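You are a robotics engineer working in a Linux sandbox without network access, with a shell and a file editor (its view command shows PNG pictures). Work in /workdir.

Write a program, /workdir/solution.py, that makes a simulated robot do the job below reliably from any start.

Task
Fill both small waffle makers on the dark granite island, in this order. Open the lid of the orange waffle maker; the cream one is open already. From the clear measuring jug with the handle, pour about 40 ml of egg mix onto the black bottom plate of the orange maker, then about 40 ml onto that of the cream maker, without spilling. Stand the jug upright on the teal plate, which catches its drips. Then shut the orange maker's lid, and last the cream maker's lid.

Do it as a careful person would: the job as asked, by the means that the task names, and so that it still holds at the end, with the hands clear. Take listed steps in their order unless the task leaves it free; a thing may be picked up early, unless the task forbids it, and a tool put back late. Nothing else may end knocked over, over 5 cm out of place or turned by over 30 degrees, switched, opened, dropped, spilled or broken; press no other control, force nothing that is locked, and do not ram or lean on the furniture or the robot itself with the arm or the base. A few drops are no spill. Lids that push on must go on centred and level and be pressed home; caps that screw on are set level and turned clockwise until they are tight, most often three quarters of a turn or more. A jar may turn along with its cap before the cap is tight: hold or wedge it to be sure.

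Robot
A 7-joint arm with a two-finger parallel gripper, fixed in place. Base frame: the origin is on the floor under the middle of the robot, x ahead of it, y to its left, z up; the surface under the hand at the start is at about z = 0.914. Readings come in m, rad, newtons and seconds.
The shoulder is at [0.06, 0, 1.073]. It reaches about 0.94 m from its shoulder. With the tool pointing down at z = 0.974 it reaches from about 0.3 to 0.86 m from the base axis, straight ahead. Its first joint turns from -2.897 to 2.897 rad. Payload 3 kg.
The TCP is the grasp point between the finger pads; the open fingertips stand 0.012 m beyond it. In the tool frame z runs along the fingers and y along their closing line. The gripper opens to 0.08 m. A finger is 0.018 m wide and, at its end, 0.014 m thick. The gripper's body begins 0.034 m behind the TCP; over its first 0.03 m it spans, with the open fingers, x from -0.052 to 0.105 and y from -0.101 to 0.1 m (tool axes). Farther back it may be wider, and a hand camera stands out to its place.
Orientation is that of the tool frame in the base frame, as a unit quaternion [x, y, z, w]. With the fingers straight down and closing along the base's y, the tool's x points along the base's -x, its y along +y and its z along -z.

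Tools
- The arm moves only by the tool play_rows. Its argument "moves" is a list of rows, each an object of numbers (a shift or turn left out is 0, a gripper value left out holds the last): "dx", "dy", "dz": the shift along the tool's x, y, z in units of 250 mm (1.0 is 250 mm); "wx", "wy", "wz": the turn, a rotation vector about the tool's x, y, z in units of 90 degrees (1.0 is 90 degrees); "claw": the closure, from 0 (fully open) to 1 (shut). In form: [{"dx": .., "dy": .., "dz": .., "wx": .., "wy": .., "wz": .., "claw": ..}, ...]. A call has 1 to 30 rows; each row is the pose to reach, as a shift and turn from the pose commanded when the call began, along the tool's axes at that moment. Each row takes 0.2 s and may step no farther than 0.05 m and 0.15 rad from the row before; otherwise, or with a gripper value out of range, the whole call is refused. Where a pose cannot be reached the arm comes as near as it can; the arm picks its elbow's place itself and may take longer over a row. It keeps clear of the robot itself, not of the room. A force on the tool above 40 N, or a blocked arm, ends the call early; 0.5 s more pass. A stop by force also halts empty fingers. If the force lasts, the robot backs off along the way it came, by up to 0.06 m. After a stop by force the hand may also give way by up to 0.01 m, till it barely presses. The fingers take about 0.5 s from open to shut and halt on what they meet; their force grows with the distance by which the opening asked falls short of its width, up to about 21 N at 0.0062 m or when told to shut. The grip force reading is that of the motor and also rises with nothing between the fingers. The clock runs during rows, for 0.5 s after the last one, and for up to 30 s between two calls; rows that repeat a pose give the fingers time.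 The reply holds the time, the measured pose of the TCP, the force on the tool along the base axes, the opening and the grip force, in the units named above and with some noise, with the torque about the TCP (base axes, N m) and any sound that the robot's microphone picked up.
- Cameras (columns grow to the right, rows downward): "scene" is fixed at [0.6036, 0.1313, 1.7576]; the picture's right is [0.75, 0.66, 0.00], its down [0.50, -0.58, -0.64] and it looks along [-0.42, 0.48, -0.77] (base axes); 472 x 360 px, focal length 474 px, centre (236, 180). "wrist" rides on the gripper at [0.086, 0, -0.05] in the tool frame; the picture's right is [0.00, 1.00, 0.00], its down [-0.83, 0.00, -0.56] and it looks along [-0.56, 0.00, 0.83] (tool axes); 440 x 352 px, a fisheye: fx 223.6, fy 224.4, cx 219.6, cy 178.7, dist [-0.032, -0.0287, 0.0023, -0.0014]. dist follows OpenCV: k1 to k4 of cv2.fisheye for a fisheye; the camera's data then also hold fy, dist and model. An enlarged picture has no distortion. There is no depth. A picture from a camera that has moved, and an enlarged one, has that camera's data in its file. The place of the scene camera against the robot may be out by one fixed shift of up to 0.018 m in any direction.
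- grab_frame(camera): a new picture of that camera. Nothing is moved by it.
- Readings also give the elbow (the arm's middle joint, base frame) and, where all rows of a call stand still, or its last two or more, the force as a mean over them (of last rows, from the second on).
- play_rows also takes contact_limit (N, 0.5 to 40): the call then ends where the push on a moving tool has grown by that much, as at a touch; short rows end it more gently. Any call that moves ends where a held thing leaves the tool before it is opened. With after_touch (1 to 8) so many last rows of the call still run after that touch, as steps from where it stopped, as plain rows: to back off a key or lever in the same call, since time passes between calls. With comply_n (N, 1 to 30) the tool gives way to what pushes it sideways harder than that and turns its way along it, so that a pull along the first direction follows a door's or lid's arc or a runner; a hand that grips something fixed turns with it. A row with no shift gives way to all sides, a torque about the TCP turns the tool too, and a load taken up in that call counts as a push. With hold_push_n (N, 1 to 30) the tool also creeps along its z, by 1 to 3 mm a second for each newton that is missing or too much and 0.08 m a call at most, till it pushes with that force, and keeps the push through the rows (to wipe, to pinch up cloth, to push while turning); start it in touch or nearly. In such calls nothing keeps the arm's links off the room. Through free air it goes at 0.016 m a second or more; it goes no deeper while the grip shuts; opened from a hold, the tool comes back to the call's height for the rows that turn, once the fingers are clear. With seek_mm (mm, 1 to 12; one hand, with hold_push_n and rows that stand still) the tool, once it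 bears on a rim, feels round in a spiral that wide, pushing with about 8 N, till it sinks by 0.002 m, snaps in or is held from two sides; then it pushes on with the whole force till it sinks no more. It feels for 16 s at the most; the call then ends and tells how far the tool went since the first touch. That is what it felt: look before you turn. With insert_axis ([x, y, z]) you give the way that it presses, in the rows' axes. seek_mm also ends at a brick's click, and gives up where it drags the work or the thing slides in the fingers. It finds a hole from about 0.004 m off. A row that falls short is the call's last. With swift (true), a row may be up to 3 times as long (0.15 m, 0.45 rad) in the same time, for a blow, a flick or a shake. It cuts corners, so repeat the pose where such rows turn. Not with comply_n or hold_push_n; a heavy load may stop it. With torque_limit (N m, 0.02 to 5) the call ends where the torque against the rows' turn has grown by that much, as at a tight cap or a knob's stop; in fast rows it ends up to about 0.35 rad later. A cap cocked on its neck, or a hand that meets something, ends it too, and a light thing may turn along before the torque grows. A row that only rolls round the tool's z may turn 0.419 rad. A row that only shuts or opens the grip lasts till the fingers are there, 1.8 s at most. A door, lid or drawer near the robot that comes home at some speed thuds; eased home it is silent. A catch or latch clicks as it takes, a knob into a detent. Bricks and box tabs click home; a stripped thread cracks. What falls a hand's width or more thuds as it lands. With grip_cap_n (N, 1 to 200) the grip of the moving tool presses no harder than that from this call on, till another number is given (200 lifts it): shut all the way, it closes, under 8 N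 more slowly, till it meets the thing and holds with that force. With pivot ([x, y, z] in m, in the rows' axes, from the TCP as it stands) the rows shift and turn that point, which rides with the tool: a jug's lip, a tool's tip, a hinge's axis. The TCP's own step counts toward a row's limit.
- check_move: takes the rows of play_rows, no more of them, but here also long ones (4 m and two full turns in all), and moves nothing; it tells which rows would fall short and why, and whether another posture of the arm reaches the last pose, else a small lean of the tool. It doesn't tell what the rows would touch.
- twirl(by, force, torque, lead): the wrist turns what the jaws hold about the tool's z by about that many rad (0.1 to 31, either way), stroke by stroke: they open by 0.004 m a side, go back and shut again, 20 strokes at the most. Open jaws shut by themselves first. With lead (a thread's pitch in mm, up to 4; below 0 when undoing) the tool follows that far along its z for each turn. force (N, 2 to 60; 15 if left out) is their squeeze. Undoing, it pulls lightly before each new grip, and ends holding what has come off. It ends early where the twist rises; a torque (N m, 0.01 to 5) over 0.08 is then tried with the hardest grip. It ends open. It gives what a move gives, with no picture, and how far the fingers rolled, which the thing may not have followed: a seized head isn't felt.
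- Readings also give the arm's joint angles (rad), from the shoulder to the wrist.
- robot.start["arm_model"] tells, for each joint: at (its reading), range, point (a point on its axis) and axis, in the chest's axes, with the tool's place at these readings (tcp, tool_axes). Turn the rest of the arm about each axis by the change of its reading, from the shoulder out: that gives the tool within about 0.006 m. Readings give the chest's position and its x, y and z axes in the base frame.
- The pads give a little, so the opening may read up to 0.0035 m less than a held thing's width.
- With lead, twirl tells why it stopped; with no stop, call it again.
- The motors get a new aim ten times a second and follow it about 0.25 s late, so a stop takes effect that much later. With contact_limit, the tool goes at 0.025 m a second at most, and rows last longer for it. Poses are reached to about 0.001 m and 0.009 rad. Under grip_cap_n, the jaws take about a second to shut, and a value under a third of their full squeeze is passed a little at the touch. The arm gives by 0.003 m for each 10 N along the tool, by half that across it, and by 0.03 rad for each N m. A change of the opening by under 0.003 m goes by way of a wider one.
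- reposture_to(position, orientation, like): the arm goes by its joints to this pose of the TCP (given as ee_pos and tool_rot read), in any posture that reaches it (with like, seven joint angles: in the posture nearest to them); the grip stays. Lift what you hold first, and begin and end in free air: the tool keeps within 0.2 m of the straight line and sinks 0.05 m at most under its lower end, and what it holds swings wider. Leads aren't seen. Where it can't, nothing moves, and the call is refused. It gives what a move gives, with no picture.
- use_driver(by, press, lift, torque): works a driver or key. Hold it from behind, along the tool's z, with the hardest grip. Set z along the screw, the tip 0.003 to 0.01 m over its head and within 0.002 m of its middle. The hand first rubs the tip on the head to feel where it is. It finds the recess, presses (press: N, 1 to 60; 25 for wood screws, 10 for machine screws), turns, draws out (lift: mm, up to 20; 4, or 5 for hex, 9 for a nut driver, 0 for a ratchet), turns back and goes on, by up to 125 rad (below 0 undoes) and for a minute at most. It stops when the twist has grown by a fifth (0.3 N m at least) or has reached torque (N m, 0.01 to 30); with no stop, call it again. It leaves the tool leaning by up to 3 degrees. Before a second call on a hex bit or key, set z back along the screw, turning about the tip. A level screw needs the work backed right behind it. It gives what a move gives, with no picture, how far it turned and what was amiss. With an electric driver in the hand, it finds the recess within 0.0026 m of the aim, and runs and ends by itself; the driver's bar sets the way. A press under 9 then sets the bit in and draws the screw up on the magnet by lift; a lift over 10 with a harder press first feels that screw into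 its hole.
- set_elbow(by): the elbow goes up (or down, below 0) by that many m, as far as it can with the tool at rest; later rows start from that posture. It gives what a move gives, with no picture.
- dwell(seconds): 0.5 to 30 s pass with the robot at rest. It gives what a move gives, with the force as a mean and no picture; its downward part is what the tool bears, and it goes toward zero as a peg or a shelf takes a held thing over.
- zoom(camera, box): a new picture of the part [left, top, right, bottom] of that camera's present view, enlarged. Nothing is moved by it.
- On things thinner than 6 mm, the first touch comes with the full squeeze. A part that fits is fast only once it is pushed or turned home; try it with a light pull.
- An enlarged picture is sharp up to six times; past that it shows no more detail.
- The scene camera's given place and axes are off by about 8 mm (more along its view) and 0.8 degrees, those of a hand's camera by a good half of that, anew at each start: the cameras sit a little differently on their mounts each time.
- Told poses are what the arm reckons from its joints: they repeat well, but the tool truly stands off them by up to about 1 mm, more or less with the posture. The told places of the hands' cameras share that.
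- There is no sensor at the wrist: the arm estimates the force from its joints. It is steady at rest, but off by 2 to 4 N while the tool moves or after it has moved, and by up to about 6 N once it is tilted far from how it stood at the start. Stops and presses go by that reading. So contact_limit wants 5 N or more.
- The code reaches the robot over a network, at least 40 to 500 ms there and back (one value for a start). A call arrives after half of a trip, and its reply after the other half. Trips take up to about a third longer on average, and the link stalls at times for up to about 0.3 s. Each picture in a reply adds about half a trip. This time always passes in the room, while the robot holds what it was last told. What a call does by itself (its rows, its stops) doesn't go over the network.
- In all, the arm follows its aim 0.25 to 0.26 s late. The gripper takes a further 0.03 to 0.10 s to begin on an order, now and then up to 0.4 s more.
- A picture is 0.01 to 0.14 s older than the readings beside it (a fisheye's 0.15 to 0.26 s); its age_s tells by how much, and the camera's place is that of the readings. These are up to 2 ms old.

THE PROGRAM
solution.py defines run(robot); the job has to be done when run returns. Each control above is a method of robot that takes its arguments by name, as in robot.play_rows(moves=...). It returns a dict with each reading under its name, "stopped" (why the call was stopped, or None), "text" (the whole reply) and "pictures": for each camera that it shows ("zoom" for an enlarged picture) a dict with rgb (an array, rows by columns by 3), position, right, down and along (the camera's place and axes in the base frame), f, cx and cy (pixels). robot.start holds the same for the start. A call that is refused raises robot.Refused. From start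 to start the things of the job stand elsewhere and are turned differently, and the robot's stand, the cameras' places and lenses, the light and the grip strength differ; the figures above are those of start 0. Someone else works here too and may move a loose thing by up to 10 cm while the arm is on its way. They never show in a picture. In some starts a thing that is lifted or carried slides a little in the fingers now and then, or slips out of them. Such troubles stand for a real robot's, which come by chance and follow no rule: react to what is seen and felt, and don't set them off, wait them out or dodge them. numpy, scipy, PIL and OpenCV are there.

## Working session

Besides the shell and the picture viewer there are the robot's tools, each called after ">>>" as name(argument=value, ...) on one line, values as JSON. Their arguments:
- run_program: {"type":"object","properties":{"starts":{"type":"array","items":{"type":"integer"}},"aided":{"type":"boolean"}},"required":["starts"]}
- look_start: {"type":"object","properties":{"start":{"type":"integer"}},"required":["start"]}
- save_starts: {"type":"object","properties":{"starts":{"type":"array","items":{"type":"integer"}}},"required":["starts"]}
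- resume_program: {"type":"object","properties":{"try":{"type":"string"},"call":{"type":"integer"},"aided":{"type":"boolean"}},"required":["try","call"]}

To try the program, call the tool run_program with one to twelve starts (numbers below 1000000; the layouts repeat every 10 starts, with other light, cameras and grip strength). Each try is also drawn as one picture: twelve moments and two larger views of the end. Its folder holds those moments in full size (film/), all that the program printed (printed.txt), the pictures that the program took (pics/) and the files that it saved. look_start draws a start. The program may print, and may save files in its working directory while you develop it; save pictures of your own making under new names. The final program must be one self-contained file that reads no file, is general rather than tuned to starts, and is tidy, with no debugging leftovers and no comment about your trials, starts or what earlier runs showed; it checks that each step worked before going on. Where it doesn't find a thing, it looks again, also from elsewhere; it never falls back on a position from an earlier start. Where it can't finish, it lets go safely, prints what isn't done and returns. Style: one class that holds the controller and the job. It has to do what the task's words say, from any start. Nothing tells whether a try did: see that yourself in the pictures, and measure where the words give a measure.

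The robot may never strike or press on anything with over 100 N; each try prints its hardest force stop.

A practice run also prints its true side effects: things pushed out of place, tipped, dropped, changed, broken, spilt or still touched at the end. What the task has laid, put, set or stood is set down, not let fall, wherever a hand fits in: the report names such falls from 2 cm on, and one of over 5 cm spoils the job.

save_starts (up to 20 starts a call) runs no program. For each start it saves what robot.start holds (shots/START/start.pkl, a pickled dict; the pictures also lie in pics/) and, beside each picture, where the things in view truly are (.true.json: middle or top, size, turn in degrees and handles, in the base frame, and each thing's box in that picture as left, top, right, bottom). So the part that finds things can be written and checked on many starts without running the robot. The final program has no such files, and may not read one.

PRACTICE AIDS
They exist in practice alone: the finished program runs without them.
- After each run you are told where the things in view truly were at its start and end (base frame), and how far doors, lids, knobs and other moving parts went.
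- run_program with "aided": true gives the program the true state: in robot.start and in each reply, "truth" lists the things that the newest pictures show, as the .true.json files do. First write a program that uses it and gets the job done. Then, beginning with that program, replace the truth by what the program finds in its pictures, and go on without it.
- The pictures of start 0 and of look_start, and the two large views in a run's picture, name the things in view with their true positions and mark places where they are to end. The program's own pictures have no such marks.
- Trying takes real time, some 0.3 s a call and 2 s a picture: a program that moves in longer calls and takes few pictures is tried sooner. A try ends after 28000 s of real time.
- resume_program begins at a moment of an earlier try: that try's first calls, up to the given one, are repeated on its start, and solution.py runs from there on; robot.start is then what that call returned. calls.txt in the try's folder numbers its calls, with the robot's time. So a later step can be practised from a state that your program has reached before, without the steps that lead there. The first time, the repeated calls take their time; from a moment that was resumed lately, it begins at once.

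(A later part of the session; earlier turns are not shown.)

>>> run_program(starts=[10,11,12,13,14,15,16,17,18,19], aided=true)

```text
start 10: the program ran to its end; ended at 222 s after 137 calls; force stops 0; side effects: jug tipped; spilled 139 ml or g; something was spilt; picture: runs/026_start10/film.png
truly, at the start (base frame, m): orange waffle maker lid middle [0.475, 0.513, 0.981], turned to -0.0 degrees (shut 0.0, open 102.0); measuring jug middle [0.09, 0.441, 0.986], turned 162.0 degrees; orange waffle maker middle [0.481, 0.522, 0.942], turned -126.0 degrees; cream waffle maker middle [0.371, 0.595, 0.943], turned -120.0 degrees; side plate middle [0.22, 0.795, 0.924], turned 180.0 degrees; cream waffle maker lid middle [0.417, 0.676, 1.035], turned to 102.0 degrees (shut 0.0, open 102.0); blender cup middle [-0.122, 0.542, 1.195], turned -176.0 degrees; blender lid middle [-0.122, 0.542, 1.107], turned -176.0 degrees; pulse key middle [-0.079, 0.432, 1.016], slid to -0.0 (shut 0.0, open 0.002); blend key middle [-0.114, 0.43, 1.016], slid to -0.0 (shut 0.0, open 0.002); power key middle [-0.15, 0.427, 1.016], slid to -0.0 (shut 0.0, open 0.002); blender base middle [-0.125, 0.521, 1.02], turned -176.0 degrees; square white bowl middle [0.08, 0.635, 0.945], turned -172.0 degrees
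truly, at the end (base frame, m): orange waffle maker lid middle [0.536, 0.598, 1.035], turned to 102.0 degrees (shut 0.0, open 102.0); measuring jug middle [0.13, -0.39, 0.051], turned -143.0 degrees; orange waffle maker middle [0.482, 0.522, 0.943], turned -126.0 degrees; cream waffle maker middle [0.371, 0.595, 0.943], turned -120.0 degrees; side plate middle [0.22, 0.795, 0.924], turned 180.0 degrees; cream waffle maker lid middle [0.417, 0.676, 1.035], turned to 102.0 degrees (shut 0.0, open 102.0); green pinch bowl middle [0.25, 0.525, 0.935], turned -180.0 degrees; white pinch bowl middle [0.247, 0.628, 0.935], turned 180.0 degrees; orange waffle maker cord middle [0.533, 0.727, 0.919]; cream waffle maker cord middle [0.442, 0.81, 0.919]; orange waffle maker plug middle [0.63, 0.748, 0.924], turned -160.0 degrees; square white bowl middle [0.08, 0.635, 0.945], turned -172.0 degrees
truly, parts that move: orange waffle maker lid turns from 0 (shut) to 102 (open) degrees: -0 at the start, -0 to 102 on the way, 102 at the end; cream waffle maker lid turns from 0 (shut) to 102 (open) degrees: 102 at the start, 102 to 102 on the way, 102 at the end; pulse key slides from 0 (shut) to 2 (open) mm: -0 at the start, -0 to -0 on the way, -0 at the end; blend key slides from 0 (shut) to 2 (open) mm: -0 at the start, -0 to -0 on the way, -0 at the end; power key slides from 0 (shut) to 2 (open) mm: -0 at the start, -0 to -0 on the way, -0 at the end
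EXC <run_path>.Trouble: a move was stopped: stopped in row 1: the held thing left the tool; the commanded pose is now the measured one

start 11: the program ran to its end; ended at 161 s after 128 calls; force stops 0; side effects: none; picture: runs/026_start11/film.png
truly, at the start (base frame, m): orange waffle maker lid middle [0.698, 0.027, 0.981], turned to -0.0 degrees (shut 0.0, open 102.0); measuring jug middle [0.393, 0.244, 0.986], turned 135.0 degrees; orange waffle maker middle [0.71, 0.029, 0.942], turned -171.0 degrees; cream waffle maker middle [0.683, 0.159, 0.943], turned -165.0 degrees; side plate middle [0.769, 0.436, 0.924], turned 50.0 degrees; cream waffle maker lid middle [0.773, 0.183, 1.035], turned to 102.0 degrees (shut 0.0, open 102.0); green pinch bowl middle [0.548, 0.195, 0.935], turned 135.0 degrees
truly, at the end (base frame, m): orange waffle maker lid middle [0.803, 0.043, 1.035], turned to 102.0 degrees (shut 0.0, open 102.0); measuring jug middle [0.366, 0.278, 0.986], turned 136.0 degrees; orange waffle maker middle [0.71, 0.029, 0.943], turned -172.0 degrees; cream waffle maker middle [0.683, 0.159, 0.943], turned -165.0 degrees; side plate middle [0.769, 0.436, 0.924], turned 50.0 degrees; cream waffle maker lid middle [0.773, 0.183, 1.035], turned to 102.0 degrees (shut 0.0, open 102.0); green pinch bowl middle [0.548, 0.195, 0.935], turned 135.0 degrees; white pinch bowl middle [0.619, 0.269, 0.935], turned 135.0 degrees
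truly, parts that move: orange waffle maker lid turns from 0 (shut) to 102 (open) degrees: -0 at the start, -0 to 102 on the way, 102 at the end; cream waffle maker lid turns from 0 (shut) to 102 (open) degrees: 102 at the start, 102 to 102 on the way, 102 at the end; pulse key slides from 0 (shut) to 2 (open) mm: -0 at the start, -0 to -0 on the way, -0 at the end; blend key slides from 0 (shut) to 2 (open) mm: -0 at the start, -0 to -0 on the way, -0 at the end; power key slides from 0 (shut) to 2 (open) mm: -0 at the start, -0 to -0 on the way, -0 at the end
Trying the jug again: a move was stopped: stopped in row 12: the held thing left the tool; the commanded pose is now the measured one
Trying the jug again: a move was stopped: stopped in row 7: the force on the tool changed by as much as was asked; the commanded pose now lies on the row's line, as far along as the tool got
Trying the jug again: a move was stopped: stopped in row 6: the force on the tool changed by as much as was asked; the commanded pose now lies on the row's line, as far along as the tool got
Trying the jug again: a move was stopped: stopped in row 6: the force on the tool changed by as much as was asked; the commanded pose now lies on the row's line, as far along as the tool got
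EXC <run_path>.Trouble: the jug could not be lifted

start 12: the program ran to its end; ended at 240 s after 163 calls; force stops 0; side effects: jug tipped; spilled 112 ml or g; jug is still touched; something was spilt; picture: runs/026_start12/film.png
truly, at the start (base frame, m): orange waffle maker lid middle [0.424, 0.463, 0.981], turned to -0.0 degrees (shut 0.0, open 102.0); measuring jug middle [0.055, 0.4, 0.986], turned 180.0 degrees; orange waffle maker middle [0.431, 0.472, 0.942], turned -126.0 degrees; cream waffle maker middle [0.32, 0.545, 0.943], turned -120.0 degrees; side plate middle [0.195, 0.84, 0.924], turned 96.0 degrees; cream waffle maker lid middle [0.367, 0.626, 1.035], turned to 102.0 degrees (shut 0.0, open 102.0)
truly, at the end (base frame, m): orange waffle maker lid middle [0.492, 0.544, 1.035], turned to 102.0 degrees (shut 0.0, open 102.0); measuring jug middle [0.421, 0.292, 1.206], turned 31.0 degrees; orange waffle maker middle [0.431, 0.475, 0.943], turned -131.0 degrees; cream waffle maker middle [0.32, 0.545, 0.943], turned -120.0 degrees; side plate middle [0.195, 0.84, 0.924], turned 96.0 degrees; cream waffle maker lid middle [0.367, 0.626, 1.035], turned to 102.0 degrees (shut 0.0, open 102.0)
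truly, parts that move: orange waffle maker lid turns from 0 (shut) to 102 (open) degrees: -0 at the start, -0 to 102 on the way, 102 at the end; cream waffle maker lid turns from 0 (shut) to 102 (open) degrees: 102 at the start, 102 to 102 on the way, 102 at the end; pulse key slides from 0 (shut) to 2 (open) mm: -0 at the start, -0 to -0 on the way, -0 at the end; blend key slides from 0 (shut) to 2 (open) mm: -0 at the start, -0 to -0 on the way, -0 at the end
The orange maker holds about 38 ml.

start 13: the program ran to its end; ended at 278 s after 160 calls; force stops 0; side effects: jug tipped; spilled 99 ml or g; jug is still touched; something was spilt; picture: runs/026_start13/film.png
truly, at the start (base frame, m): orange waffle maker lid middle [0.425, 0.513, 0.981], turned to -0.0 degrees (shut 0.0, open 102.0); measuring jug middle [0.056, 0.45, 0.986], turned 180.0 degrees; orange waffle maker middle [0.431, 0.522, 0.942], turned -126.0 degrees; cream waffle maker middle [0.321, 0.595, 0.943], turned -120.0 degrees; side plate middle [0.215, 0.858, 0.924], turned -178.0 degrees; cream waffle maker lid middle [0.367, 0.676, 1.035], turned to 102.0 degrees (shut 0.0, open 102.0); blender cup middle [-0.172, 0.542, 1.195], turned -176.0 degrees; blender lid middle [-0.172, 0.542, 1.107], turned -176.0 degrees; pulse key middle [-0.129, 0.432, 1.016], slid to -0.0 (shut 0.0, open 0.002); blend key middle [-0.164, 0.43, 1.016], slid to -0.0 (shut 0.0, open 0.002); power key middle [-0.2, 0.427, 1.016], slid to -0.0 (shut 0.0, open 0.002); blender base middle [-0.175, 0.521, 1.02], turned -176.0 degrees; square white bowl middle [0.03, 0.635, 0.945], turned -172.0 degrees; green pinch bowl middle [0.2, 0.525, 0.935], turned -180.0 degrees; white pinch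 bowl middle [0.197, 0.628, 0.935], turned 180.0 degrees
truly, at the end (base frame, m): orange waffle maker lid middle [0.493, 0.595, 1.035], turned to 102.0 degrees (shut 0.0, open 102.0); measuring jug middle [0.407, 0.306, 1.205], turned 33.0 degrees; orange waffle maker middle [0.432, 0.525, 0.943], turned -131.0 degrees; cream waffle maker middle [0.321, 0.595, 0.943], turned -120.0 degrees; side plate middle [0.215, 0.858, 0.924], turned -178.0 degrees; cream waffle maker lid middle [0.367, 0.676, 1.035], turned to 102.0 degrees (shut 0.0, open 102.0)
truly, parts that move: orange waffle maker lid turns from 0 (shut) to 102 (open) degrees: -0 at the start, -0 to 102 on the way, 102 at the end; cream waffle maker lid turns from 0 (shut) to 102 (open) degrees: 102 at the start, 102 to 102 on the way, 102 at the end; pulse key slides from 0 (shut) to 2 (open) mm: -0 at the start, -0 to -0 on the way, -0 at the end; blend key slides from 0 (shut) to 2 (open) mm: -0 at the start, -0 to -0 on the way, -0 at the end; power key slides from 0 (shut) to 2 (open) mm: -0 at the start, -0 to -0 on the way, -0 at the end
The orange maker holds about 51 ml.

start 14: the program ran to its end; ended at 214 s after 148 calls; force stops 0; side effects: jug tipped; spilled 114 ml or g; jug is still touched; something was spilt; picture: runs/026_start14/film.png
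truly, at the start (base frame, m): orange waffle maker lid middle [0.474, 0.413, 0.981], turned to -0.0 degrees (shut 0.0, open 102.0); measuring jug middle [0.08, 0.334, 0.986], turned 179.0 degrees; orange waffle maker middle [0.481, 0.422, 0.942], turned -126.0 degrees; cream waffle maker middle [0.37, 0.495, 0.943], turned -120.0 degrees; side plate middle [0.22, 0.695, 0.924], turned -180.0 degrees; cream waffle maker lid middle [0.417, 0.576, 1.035], turned to 102.0 degrees (shut 0.0, open 102.0)
truly, at the end (base frame, m): orange waffle maker lid middle [0.537, 0.498, 1.035], turned to 102.0 degrees (shut 0.0, open 102.0); measuring jug middle [0.474, 0.202, 1.203], turned 17.0 degrees; orange waffle maker middle [0.482, 0.423, 0.943], turned -126.0 degrees; cream waffle maker middle [0.37, 0.495, 0.943], turned -120.0 degrees; side plate middle [0.22, 0.695, 0.924], turned -180.0 degrees; cream waffle maker lid middle [0.417, 0.576, 1.035], turned to 102.0 degrees (shut 0.0, open 102.0)
truly, parts that move: orange waffle maker lid turns from 0 (shut) to 102 (open) degrees: -0 at the start, -0 to 102 on the way, 102 at the end; cream waffle maker lid turns from 0 (shut) to 102 (open) degrees: 102 at the start, 102 to 102 on the way, 102 at the end; pulse key slides from 0 (shut) to 2 (open) mm: -0 at the start, -0 to -0 on the way, -0 at the end; blend key slides from 0 (shut) to 2 (open) mm: -0 at the start, -0 to -0 on the way, -0 at the end; power key slides from 0 (shut) to 2 (open) mm: -0 at the start, -0 to -0 on the way, -0 at the end
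The orange maker holds about 41 ml.

start 15: the program ran to its end; ended at 198 s after 140 calls; force stops 0; side effects: jug tipped; spilled 132 ml or g; jug is still touched; something was spilt; picture: runs/026_start15/film.png
truly, at the start (base frame, m): orange waffle maker lid middle [0.474, 0.413, 0.981], turned to -0.0 degrees (shut 0.0, open 102.0); measuring jug middle [0.09, 0.327, 0.986], turned 165.0 degrees; orange waffle maker middle [0.481, 0.422, 0.942], turned -126.0 degrees; cream waffle maker middle [0.37, 0.495, 0.943], turned -120.0 degrees; side plate middle [0.22, 0.695, 0.924], turned -180.0 degrees; cream waffle maker lid middle [0.417, 0.576, 1.035], turned to 102.0 degrees (shut 0.0, open 102.0)
truly, at the end (base frame, m): orange waffle maker lid middle [0.538, 0.498, 1.035], turned to 102.0 degrees (shut 0.0, open 102.0); measuring jug middle [0.473, 0.205, 1.204], turned 17.0 degrees; orange waffle maker middle [0.481, 0.423, 0.943], turned -127.0 degrees; cream waffle maker middle [0.37, 0.495, 0.943], turned -120.0 degrees; side plate middle [0.22, 0.695, 0.924], turned -180.0 degrees; cream waffle maker lid middle [0.417, 0.576, 1.035], turned to 102.0 degrees (shut 0.0, open 102.0)
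truly, parts that move: orange waffle maker lid turns from 0 (shut) to 102 (open) degrees: -0 at the start, -0 to 102 on the way, 102 at the end; cream waffle maker lid turns from 0 (shut) to 102 (open) degrees: 102 at the start, 102 to 102 on the way, 102 at the end; pulse key slides from 0 (shut) to 2 (open) mm: -0 at the start, -0 to -0 on the way, -0 at the end; blend key slides from 0 (shut) to 2 (open) mm: -0 at the start, -0 to -0 on the way, -0 at the end; power key slides from 0 (shut) to 2 (open) mm: -0 at the start, -0 to -0 on the way, -0 at the end
The orange maker holds about 41 ml.

start 16: the program ran to its end; ended at 236 s after 157 calls; force stops 0; side effects: jug tipped; spilled 102 ml or g; jug is still touched; something was spilt; picture: runs/026_start16/film.png
truly, at the start (base frame, m): orange waffle maker lid middle [0.424, 0.513, 0.981], turned to -0.0 degrees (shut 0.0, open 102.0); measuring jug middle [0.03, 0.434, 0.986], turned -98.0 degrees; orange waffle maker middle [0.431, 0.522, 0.942], turned -126.0 degrees; cream waffle maker middle [0.32, 0.595, 0.943], turned -120.0 degrees; side plate middle [0.17, 0.795, 0.924], turned -180.0 degrees; cream waffle maker lid middle [0.367, 0.676, 1.035], turned to 102.0 degrees (shut 0.0, open 102.0); blender cup middle [-0.172, 0.542, 1.195], turned -176.0 degrees; blender lid middle [-0.172, 0.542, 1.107], turned -176.0 degrees; pulse key middle [-0.129, 0.432, 1.016], slid to -0.0 (shut 0.0, open 0.002); blend key middle [-0.165, 0.43, 1.016], slid to -0.0 (shut 0.0, open 0.002); blender base middle [-0.175, 0.521, 1.02], turned -176.0 degrees; power key middle [-0.201, 0.427, 1.016], slid to -0.0 (shut 0.0, open 0.002); square white bowl middle [0.03, 0.635, 0.945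], turned -172.0 degrees; green pinch bowl middle [0.2, 0.525, 0.935], turned -180.0 degrees; white pinch bowl middle [0.197, 0.628, 0.935], turned 180.0 degrees
truly, at the end (base frame, m): orange waffle maker lid middle [0.492, 0.594, 1.035], turned to 102.0 degrees (shut 0.0, open 102.0); measuring jug middle [0.409, 0.308, 1.205], turned 34.0 degrees; orange waffle maker middle [0.431, 0.525, 0.943], turned -131.0 degrees; cream waffle maker middle [0.32, 0.595, 0.943], turned -120.0 degrees; side plate middle [0.17, 0.795, 0.924], turned -180.0 degrees; cream waffle maker lid middle [0.367, 0.676, 1.035], turned to 102.0 degrees (shut 0.0, open 102.0)
truly, parts that move: orange waffle maker lid turns from 0 (shut) to 102 (open) degrees: -0 at the start, -0 to 102 on the way, 102 at the end; cream waffle maker lid turns from 0 (shut) to 102 (open) degrees: 102 at the start, 102 to 102 on the way, 102 at the end; pulse key slides from 0 (shut) to 2 (open) mm: -0 at the start, -0 to -0 on the way, -0 at the end; blend key slides from 0 (shut) to 2 (open) mm: -0 at the start, -0 to -0 on the way, -0 at the end; power key slides from 0 (shut) to 2 (open) mm: -0 at the start, -0 to -0 on the way, -0 at the end
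The orange maker holds about 52 ml.

start 17: the program ran to its end; ended at 253 s after 175 calls; force stops 0; side effects: jug tipped; spilled 114 ml or g; jug is still touched; something was spilt; picture: runs/026_start17/film.png
truly, at the start (base frame, m): orange waffle maker lid middle [0.627, 0.027, 0.981], turned to -0.0 degrees (shut 0.0, open 102.0); measuring jug middle [0.322, 0.244, 0.986], turned 135.0 degrees; orange waffle maker middle [0.639, 0.029, 0.942], turned -171.0 degrees; cream waffle maker middle [0.612, 0.159, 0.943], turned -165.0 degrees; side plate middle [0.724, 0.46, 0.924], turned 132.0 degrees; cream waffle maker lid middle [0.702, 0.183, 1.035], turned to 102.0 degrees (shut 0.0, open 102.0); blender cup middle [0.226, 0.47, 1.195], turned 139.0 degrees; blender lid middle [0.226, 0.47, 1.107], turned 139.0 degrees; pulse key middle [0.179, 0.361, 1.016], slid to -0.0 (shut 0.0, open 0.002); blend key middle [0.152, 0.385, 1.016], slid to -0.0 (shut 0.0, open 0.002); power key middle [0.125, 0.409, 1.016], slid to -0.0 (shut 0.0, open 0.002); blender base middle [0.209, 0.456, 1.02], turned 139.0 degrees; square white bowl middle [0.435, 0.392, 0.945], turned 143.0 degrees; green pinch bowl middle [0.477, 0.195, 0.935], turned 135.0 degrees
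truly, at the end (base frame, m): orange waffle maker lid middle [0.731, 0.042, 1.035], turned to 102.0 degrees (shut 0.0, open 102.0); measuring jug middle [0.504, -0.109, 1.202], turned -24.0 degrees; orange waffle maker middle [0.639, 0.03, 0.943], turned -173.0 degrees; cream waffle maker middle [0.612, 0.159, 0.943], turned -165.0 degrees; side plate middle [0.724, 0.46, 0.924], turned 132.0 degrees; cream waffle maker lid middle [0.702, 0.183, 1.035], turned to 102.0 degrees (shut 0.0, open 102.0)
truly, parts that move: orange waffle maker lid turns from 0 (shut) to 102 (open) degrees: -0 at the start, -0 to 102 on the way, 102 at the end; cream waffle maker lid turns from 0 (shut) to 102 (open) degrees: 102 at the start, 102 to 102 on the way, 102 at the end; pulse key slides from 0 (shut) to 2 (open) mm: -0 at the start, -0 to -0 on the way, -0 at the end; blend key slides from 0 (shut) to 2 (open) mm: -0 at the start, -0 to -0 on the way, -0 at the end; power key slides from 0 (shut) to 2 (open) mm: -0 at the start, -0 to -0 on the way, -0 at the end
Trying the jug again: the jug is no longer where it was
The orange maker holds about 62 ml.

start 18: the program ran to its end; ended at 154 s after 106 calls; force stops 0; side effects: jug tipped; spilled 7 ml or g; jug is still touched; something was spilt; picture: runs/026_start18/film.png
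truly, at the start (base frame, m): orange waffle maker lid middle [0.424, 0.463, 0.981], turned to -0.0 degrees (shut 0.0, open 102.0); measuring jug middle [0.055, 0.38, 0.986], turned -5.0 degrees; orange waffle maker middle [0.431, 0.472, 0.942], turned -126.0 degrees; cream waffle maker middle [0.32, 0.545, 0.943], turned -120.0 degrees; side plate middle [0.17, 0.745, 0.924], turned -180.0 degrees; cream waffle maker lid middle [0.367, 0.626, 1.035], turned to 102.0 degrees (shut 0.0, open 102.0); blender cup middle [-0.172, 0.492, 1.195], turned -176.0 degrees; green pinch bowl middle [0.2, 0.475, 0.935], turned -180.0 degrees; white pinch bowl middle [0.197, 0.578, 0.935], turned 180.0 degrees
truly, at the end (base frame, m): orange waffle maker lid middle [0.487, 0.548, 1.035], turned to 102.0 degrees (shut 0.0, open 102.0); measuring jug middle [0.243, 0.356, 1.124], turned -151.0 degrees; orange waffle maker middle [0.431, 0.473, 0.943], turned -126.0 degrees; cream waffle maker middle [0.32, 0.545, 0.943], turned -120.0 degrees; side plate middle [0.17, 0.745, 0.924], turned -180.0 degrees; cream waffle maker lid middle [0.367, 0.626, 1.035], turned to 102.0 degrees (shut 0.0, open 102.0); green pinch bowl middle [0.2, 0.475, 0.935], turned -180.0 degrees; white pinch bowl middle [0.197, 0.578, 0.935], turned 180.0 degrees; square white bowl middle [0.03, 0.585, 0.945], turned -172.0 degrees; pulse key middle [-0.129, 0.382, 1.016], slid to -0.0 (shut 0.0, open 0.002); blender cup middle [-0.172, 0.492, 1.195], turned -176.0 degrees
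truly, parts that move: orange waffle maker lid turns from 0 (shut) to 102 (open) degrees: -0 at the start, -0 to 102 on the way, 102 at the end; cream waffle maker lid turns from 0 (shut) to 102 (open) degrees: 102 at the start, 102 to 102 on the way, 102 at the end; pulse key slides from 0 (shut) to 2 (open) mm: -0 at the start, -0 to -0 on the way, -0 at the end; blend key slides from 0 (shut) to 2 (open) mm: -0 at the start, -0 to -0 on the way, -0 at the end; power key slides from 0 (shut) to 2 (open) mm: -0 at the start, -0 to -0 on the way, -0 at the end
EXC <run_path>.Trouble: the open orange maker was not found

start 19: the program ran to its end; ended at 189 s after 120 calls; force stops 0; side effects: none; picture: runs/026_start19/film.png
truly, at the start (base frame, m): orange waffle maker lid middle [0.474, 0.413, 0.981], turned to -0.0 degrees (shut 0.0, open 102.0); measuring jug middle [0.097, 0.361, 0.986], turned 0.0 degrees; orange waffle maker middle [0.481, 0.422, 0.942], turned -126.0 degrees; cream waffle maker middle [0.37, 0.495, 0.943], turned -120.0 degrees; side plate middle [0.22, 0.695, 0.924], turned -180.0 degrees; cream waffle maker lid middle [0.417, 0.576, 1.035], turned to 102.0 degrees (shut 0.0, open 102.0); green pinch bowl middle [0.25, 0.425, 0.935], turned -180.0 degrees; white pinch bowl middle [0.247, 0.528, 0.935], turned 180.0 degrees
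truly, at the end (base frame, m): orange waffle maker lid middle [0.538, 0.496, 1.035], turned to 102.0 degrees (shut 0.0, open 102.0); measuring jug middle [0.097, 0.361, 0.986], turned 0.0 degrees; orange waffle maker middle [0.48, 0.423, 0.943], turned -128.0 degrees; cream waffle maker middle [0.37, 0.495, 0.943], turned -120.0 degrees; side plate middle [0.22, 0.695, 0.924], turned -180.0 degrees; cream waffle maker lid middle [0.417, 0.576, 1.035], turned to 102.0 degrees (shut 0.0, open 102.0); green pinch bowl middle [0.25, 0.425, 0.935], turned -180.0 degrees; white pinch bowl middle [0.247, 0.528, 0.935], turned 180.0 degrees
truly, parts that move: orange waffle maker lid turns from 0 (shut) to 102 (open) degrees: -0 at the start, -0 to 102 on the way, 102 at the end; cream waffle maker lid turns from 0 (shut) to 102 (open) degrees: 102 at the start, 102 to 102 on the way, 102 at the end; pulse key slides from 0 (shut) to 2 (open) mm: -0 at the start, -0 to -0 on the way, -0 at the end; blend key slides from 0 (shut) to 2 (open) mm: -0 at the start, -0 to -0 on the way, -0 at the end; power key slides from 0 (shut) to 2 (open) mm: -0 at the start, -0 to -0 on the way, -0 at the end
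Trying the jug again: the jug is no longer where it was
Trying the jug again: the jug is no longer where it was
Trying the jug again: the jug is no longer where it was
Trying the jug again: the jug is no longer where it was
EXC <run_path>.Trouble: the jug could not be lifted
```

```bash
cd /workdir
for n in 10 11; do echo == $n; grep -v -e '^      y' -e STATE -e find_plate -e '^  ' -e Traceback runs/026_start$n/log.txt | cut -c1-150; done; grep tip runs/026_start10/log.txt; grep -e read_vol -e calibrate runs/026_start1[2-7]/log.txt | cut -c10-
```

```text
== 10
[0 0s] > survey (.)
[20 32s] calibrate_mount ([ 0.0062 -0.003   0.0086  0.0038 -0.0087 -0.0012] 569) 
[22 36s] > set_lid (. orange 1.780)
[27 48s] locate Maker(0.4744,0.5113,-125.2,lid 0) orange maker
[27 48s] > swing_lid (. orange Maker(0.4744,0.5113,-125.2,lid 0) 1.780)
[46 82s] locate Maker(0.4746,0.5122,-125.5,lid 102) orange maker
[50 87s] locate Maker(0.4747,0.5115,-125.8,lid 102) orange maker
[50 87s] > take_jug (.)
[55 94s] fit_jug Jug(0.1032,0.4368,162.5) 
[55 94s] locate Jug(0.1032,0.4368,162.5) jug
[55 94s] > lift_jug (. Jug(0.1032,0.4368,162.5))
[61 105s] fit_jug Jug(0.1039,0.4358,162.0) 
[67 119s] > let_jug_swing (.)
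[76 138s] hold Hold(81.6,0.0895,0.1426) true Hold(82.7,0.0913,0.1432)
[79 143s] > fill (. orange)
[86 154s] hold Hold(82.1,0.0904,0.1427) true Hold(82.8,0.0922,0.1432)
[87 157s] approach Maker(0.4753,0.5119,-126.2,lid 102) 
[89 158s] hold Hold(80.6,0.0904,0.1435) true Hold(81.6,0.0924,0.1432)
[137] fill TROUBLE a move was stopped: stopped in row 1: the held thing left the tool; the commanded pose is now the measured one
<run_path>.Trouble: a move was stopped: stopped in row 1: the held thing left the tool; the commanded pose is now the measured one

END 137 calls 221.7 s; cpu 5
== 11
[0 0s] > survey (.)
[19 20s] calibrate_mount ([-0.0019 -0.0039  0.0111 -0.0093 -0.0065 -0.0062] 562) 
[21 23s] > set_lid (. orange 1.780)
[26 32s] locate Maker(0.6975,0.0271,-170.0,lid 0) orange maker
[26 32s] > swing_lid (. orange Maker(0.6975,0.0271,-170.0,lid 0) 1.780)
[45 58s] locate Maker(0.6990,0.0272,-170.5,lid 102) orange maker
[49 61s] locate Maker(0.6989,0.0272,-171.0,lid 102) orange maker
[49 61s] > take_jug (.)
[54 67s] fit_jug Jug(0.4031,0.2339,131.4) 
[54 67s] locate Jug(0.4031,0.2339,131.4) jug
[54 67s] > lift_jug (. Jug(0.4031,0.2339,131.4))
[60 76s] fit_jug Jug(0.4013,0.2354,135.9) 
[65] lift_jug TROUBLE a move was stopped: stopped in row 12: the held thing left the tool; the commanded pose is now the measured one
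PRINT Trying the jug again: a move was stopped: stopped in row 12: the held thing left the tool; the commanded pose is now the measured one
[76 97s] fit_jug Jug(0.3771,0.2679,130.7) 
[76 97s] locate Jug(0.3771,0.2679,130.7) jug
[76 97s] > lift_jug (. Jug(0.3771,0.2679,130.7))
[82 104s] fit_jug Jug(0.3753,0.2700,135.7) 
[84] lift_jug TROUBLE a move was stopped: stopped in row 7: the force on the tool changed by as much as was asked; the commanded pose now lies on the 
PRINT Trying the jug again: a move was stopped: stopped in row 7: the force on the tool changed by as much as was asked; the commanded pose now lies o
[95 120s] fit_jug Jug(0.3767,0.2686,131.9) 
[95 120s] locate Jug(0.3767,0.2686,131.9) jug
[95 120s] > lift_jug (. Jug(0.3767,0.2686,131.9))
[101 127s] fit_jug Jug(0.3753,0.2702,135.5) 
[103] lift_jug TROUBLE a move was stopped: stopped in row 6: the force on the tool changed by as much as was asked; the commanded pose now lies on the
PRINT Trying the jug again: a move was stopped: stopped in row 6: the force on the tool changed by as much as was asked; the commanded pose now lies o
[114 142s] fit_jug Jug(0.3768,0.2688,131.3) 
[114 142s] locate Jug(0.3768,0.2688,131.3) jug
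[114 142s] > lift_jug (. Jug(0.3768,0.2688,131.3))
[120 149s] fit_jug Jug(0.3752,0.2701,136.2) 
[122] lift_jug TROUBLE a move was stopped: stopped in row 6: the force on the tool changed by as much as was asked; the commanded pose now lies on the
PRINT Trying the jug again: a move was stopped: stopped in row 6: the force on the tool changed by as much as was asked; the commanded pose now lies o
[128] take_jug TROUBLE the jug could not be lifted
<run_path>.Trouble: the jug could not be lifted

END 128 calls 161.4 s; cpu 4
   tip [91 162.2s] 61.00 -> 61.08
   tip [92 163.8s] 63.00 -> 63.06
   tip [95 167.7s] 63.56 -> 63.53
   tip [98 171.5s] 64.03 -> 63.93
   tip [101 175.5s] 64.43 -> 64.55
   tip [104 179.3s] 65.05 -> 65.04
   tip [107 183.2s] 65.54 -> 65.56
   tip [110 187.0s] 66.06 -> 65.96
   tip [113 190.9s] 66.46 -> 66.49
   tip [116 194.7s] 66.99 -> 66.92
   tip [119 198.6s] 67.42 -> 67.41
   tip [122 202.4s] 67.91 -> 67.91
   tip [125 206.3s] 68.41 -> 68.59
   tip [128 210.1s] 68.98 -> 68.99
   tip [131 214.0s] 69.49 -> 69.38
   tip [134 217.8s] 69.91 -> 70.02
  File "solution.py", line 821, in tip_to
start12/log.txt:[18 23s] calibrate_mount ([-0.0024  0.0009  0.0008 -0.0013 -0.002   0.0099] 594) 
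start12/log.txt:[139 190s] read_volume 1.164 
start12/log.txt:[149 209s] read_volume 38.412 
start12/log.txt:[153 214s] read_volume 33.368 
start12/log.txt:[156 217s] read_volume 39.576 
start12/log.txt:[159 220s] read_volume 43.844 
start13/log.txt:[20 31s] calibrate_mount ([ 0.0038  0.0024  0.003  -0.004  -0.0057  0.0104] 672) 
start13/log.txt:[126 202s] read_volume 16.684 
start13/log.txt:[136 222s] read_volume 31.428 
start13/log.txt:[146 243s] read_volume 50.828 
start13/log.txt:[150 249s] read_volume 40.352 
start13/log.txt:[153 252s] read_volume 48.888 
start13/log.txt:[156 256s] read_volume 41.128 
start14/log.txt:[18 21s] calibrate_mount ([ 0.0038 -0.0034 -0.0018  0.0006  0.0049 -0.0078] 568) 
start14/log.txt:[124 167s] read_volume 21.340 
start14/log.txt:[134 184s] read_volume 40.740 
start14/log.txt:[138 189s] read_volume 32.204 
start14/log.txt:[141 191s] read_volume 38.024 
start14/log.txt:[144 194s] read_volume 45.396 
start15/log.txt:[19 23s] calibrate_mount ([ 0.0012 -0.0053  0.0009  0.0021  0.0016 -0.0009] 619) 
start15/log.txt:[126 168s] read_volume 41.128 
start15/log.txt:[130 173s] read_volume 20.564 
start15/log.txt:[133 175s] read_volume 43.844 
start15/log.txt:[136 178s] read_volume 60.528 
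start16/log.txt:[20 25s] calibrate_mount ([ 0.0053 -0.0011 -0.0038 -0.0103  0.0055  0.0196] 555) 
start16/log.txt:[123 170s] read_volume 3.104 
start16/log.txt:[133 188s] read_volume 27.548 
start16/log.txt:[143 206s] read_volume 51.604 
start16/log.txt:[147 211s] read_volume 37.248 
start16/log.txt:[150 213s] read_volume 52.380 
start16/log.txt:[153 216s] read_volume 59.364 
start17/log.txt:[19 25s] calibrate_mount ([-0.0033  0.001  -0.0104 -0.0006 -0.0055 -0.0095] 563) 
start17/log.txt:[141 189s] read_volume 43.068 
start17/log.txt:[151 206s] read_volume 36.860 
start17/log.txt:[161 224s] read_volume 61.692 
start17/log.txt:[165 228s] read_volume 49.664 
start17/log.txt:[168 231s] read_volume 62.468 
start17/log.txt:[171 233s] read_volume 65.184 
```

```bash
cd /workdir; for n in 18 19; do echo == $n; grep -v -e '^      y' -e STATE -e find_plate -e '^  File' -e '^    ' -e Traceback runs/026_start$n/log.txt | cut -c1-150; done; grep -e jug runs/026_start17/log.txt | grep -v STATE | cut -c1-150
```

```text
== 18
[0 0s] > survey (.)
[18 20s] calibrate_mount ([-0.002   0.0019  0.0003 -0.0008 -0.0121  0.0002] 495) 
[20 23s] > set_lid (. orange 1.780)
[25 33s] locate Maker(0.4239,0.4620,-126.3,lid 0) orange maker
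[25 33s] > swing_lid (. orange Maker(0.4239,0.4620,-126.3,lid 0) 1.780)
   fit_lid orange (Maker(0.4236,0.4617,-124.9,lid 0) 0.714) shift 0.417
[44 59s] locate Maker(0.4245,0.4624,-126.2,lid 102) orange maker
[48 62s] locate Maker(0.4245,0.4627,-126.8,lid 102) orange maker
[48 62s] > take_jug (.)
[53 68s] fit_jug Jug(0.0394,0.3807,-8.5) 
[53 68s] locate Jug(0.0394,0.3807,-8.5) jug
[53 68s] > lift_jug (. Jug(0.0394,0.3807,-8.5))
[60 81s] fit_jug Jug(0.0411,0.3813,-5.3) 
[66 92s] > let_jug_swing (.)
[76 114s] hold Hold(28.1,0.0919,0.1158) true Hold(61.7,0.1053,0.0680)
[79 118s] hold Hold(32.6,0.0918,0.1169) true Hold(130.4,0.0510,-0.0111)
[83 128s] > fill (. orange)
[106] approach TROUBLE the open orange maker was not found
[106] fill TROUBLE the open orange maker was not found
<run_path>.Trouble: the open orange maker was not found

END 106 calls 153.8 s; cpu 4
== 19
[0 0s] > survey (.)
[19 23s] calibrate_mount ([-0.0024 -0.0025 -0.0009  0.0027  0.0059 -0.0071] 552) 
[21 27s] > set_lid (. orange 1.780)
[26 37s] locate Maker(0.4733,0.4130,-127.4,lid 0) orange maker
[26 37s] > swing_lid (. orange Maker(0.4733,0.4130,-127.4,lid 0) 1.780)
   fit_lid orange (Maker(0.4736,0.4119,-127.9,lid 0) 0.668) shift 1.208
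[45 67s] locate Maker(0.4733,0.4129,-127.5,lid 102) orange maker
[49 70s] locate Maker(0.4729,0.4132,-127.5,lid 102) orange maker
[49 70s] > take_jug (.)
[54 78s] fit_jug Jug(0.0814,0.3608,3.9) 
[54 78s] locate Jug(0.0814,0.3608,3.9) jug
[54 78s] > lift_jug (. Jug(0.0814,0.3608,3.9))
[61 91s] fit_jug Jug(0.0841,0.3607,-49.7) 
[61] lift_jug TROUBLE the jug is no longer where it was
PRINT Trying the jug again: the jug is no longer where it was
[72 108s] fit_jug Jug(0.0816,0.3610,4.7) 
[72 108s] locate Jug(0.0816,0.3610,4.7) jug
[72 108s] > lift_jug (. Jug(0.0816,0.3610,4.7))
[79 122s] fit_jug Jug(0.0833,0.3610,-176.0) 
[79] lift_jug TROUBLE the jug is no longer where it was
PRINT Trying the jug again: the jug is no longer where it was
[90 138s] fit_jug Jug(0.0814,0.3609,4.8) 
[90 138s] locate Jug(0.0814,0.3609,4.8) jug
[90 138s] > lift_jug (. Jug(0.0814,0.3609,4.8))
[97 152s] fit_jug Jug(0.0840,0.3602,-50.4) 
[97] lift_jug TROUBLE the jug is no longer where it was
PRINT Trying the jug again: the jug is no longer where it was
[108 169s] fit_jug Jug(0.0812,0.3608,4.2) 
[108 169s] locate Jug(0.0812,0.3608,4.2) jug
[108 169s] > lift_jug (. Jug(0.0812,0.3608,4.2))
[115 182s] fit_jug Jug(0.0833,0.3607,-176.2) 
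[115] lift_jug TROUBLE the jug is no longer where it was
PRINT Trying the jug again: the jug is no longer where it was
[120] take_jug TROUBLE the jug could not be lifted
<run_path>.Trouble: the jug could not be lifted

END 120 calls 189.3 s; cpu 4
[49 69s] > take_jug (.)
[54 76s] fit_jug Jug(0.3327,0.2345,136.8) 
[54 76s] locate Jug(0.3327,0.2345,136.8) jug
[54 76s] > lift_jug (. Jug(0.3327,0.2345,136.8))
[60 85s] fit_jug Jug(0.3351,0.2343,-71.9) 
[60] lift_jug TROUBLE the jug is no longer where it was
PRINT Trying the jug again: the jug is no longer where it was
[70 95s] fit_jug Jug(0.3329,0.2341,137.1) 
[70 95s] locate Jug(0.3329,0.2341,137.1) jug
[70 95s] > lift_jug (. Jug(0.3329,0.2341,137.1))
[76 103s] fit_jug Jug(0.3352,0.2342,136.0) 
[82 115s] > let_jug_swing (.)
```

```bash
cd /workdir; ls dev runs tmp | head -150
```

```text
dev:
base.py
build.sh
data.py
debug.py
e1.py
e10.py
e11.py
e12.py
e2.py
e3.py
e4.py
e5.py
e6.py
e7.py
e8.py
e9.py
p0_head.py
p1_makers.py
p2_jug.py
p3_job.py
vis.py
x_cal.py

runs:
002_start0
003_start1
004_start9
005_start9
006_start9
007_start9
008_start9
009_start0
009_start1
009_start2
009_start3
009_start4
009_start5
009_start6
009_start7
009_start8
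009_start9
010_start11
011_start11
012_start0
013_start0
014_start0
015_start0
016_start0
016_start7
016_start8
017_start7
018_start7
019_start7
020_start1
020_start2
020_start3
020_start4
020_start5
020_start7
020_start8
020_start9
021_start5
022_start5
023_start5
024_start5
025_start5
026_start10
026_start11
026_start12
026_start13
026_start14
026_start15
026_start16
026_start17
026_start18
026_start19

tmp:
a.png
b.png
m_scene.png
m_wrist.png
mont.py
mounts.pkl
r1.py
r2.py
r3.py
r4.py
sol_025.py
t1.py
t_cal.py
t_col.py
t_find.py
t_hold.py
t_lev.py
t_lev2.py
t_lid.py
t_rim.py
t_wet.py
tile.py
vol.py
```

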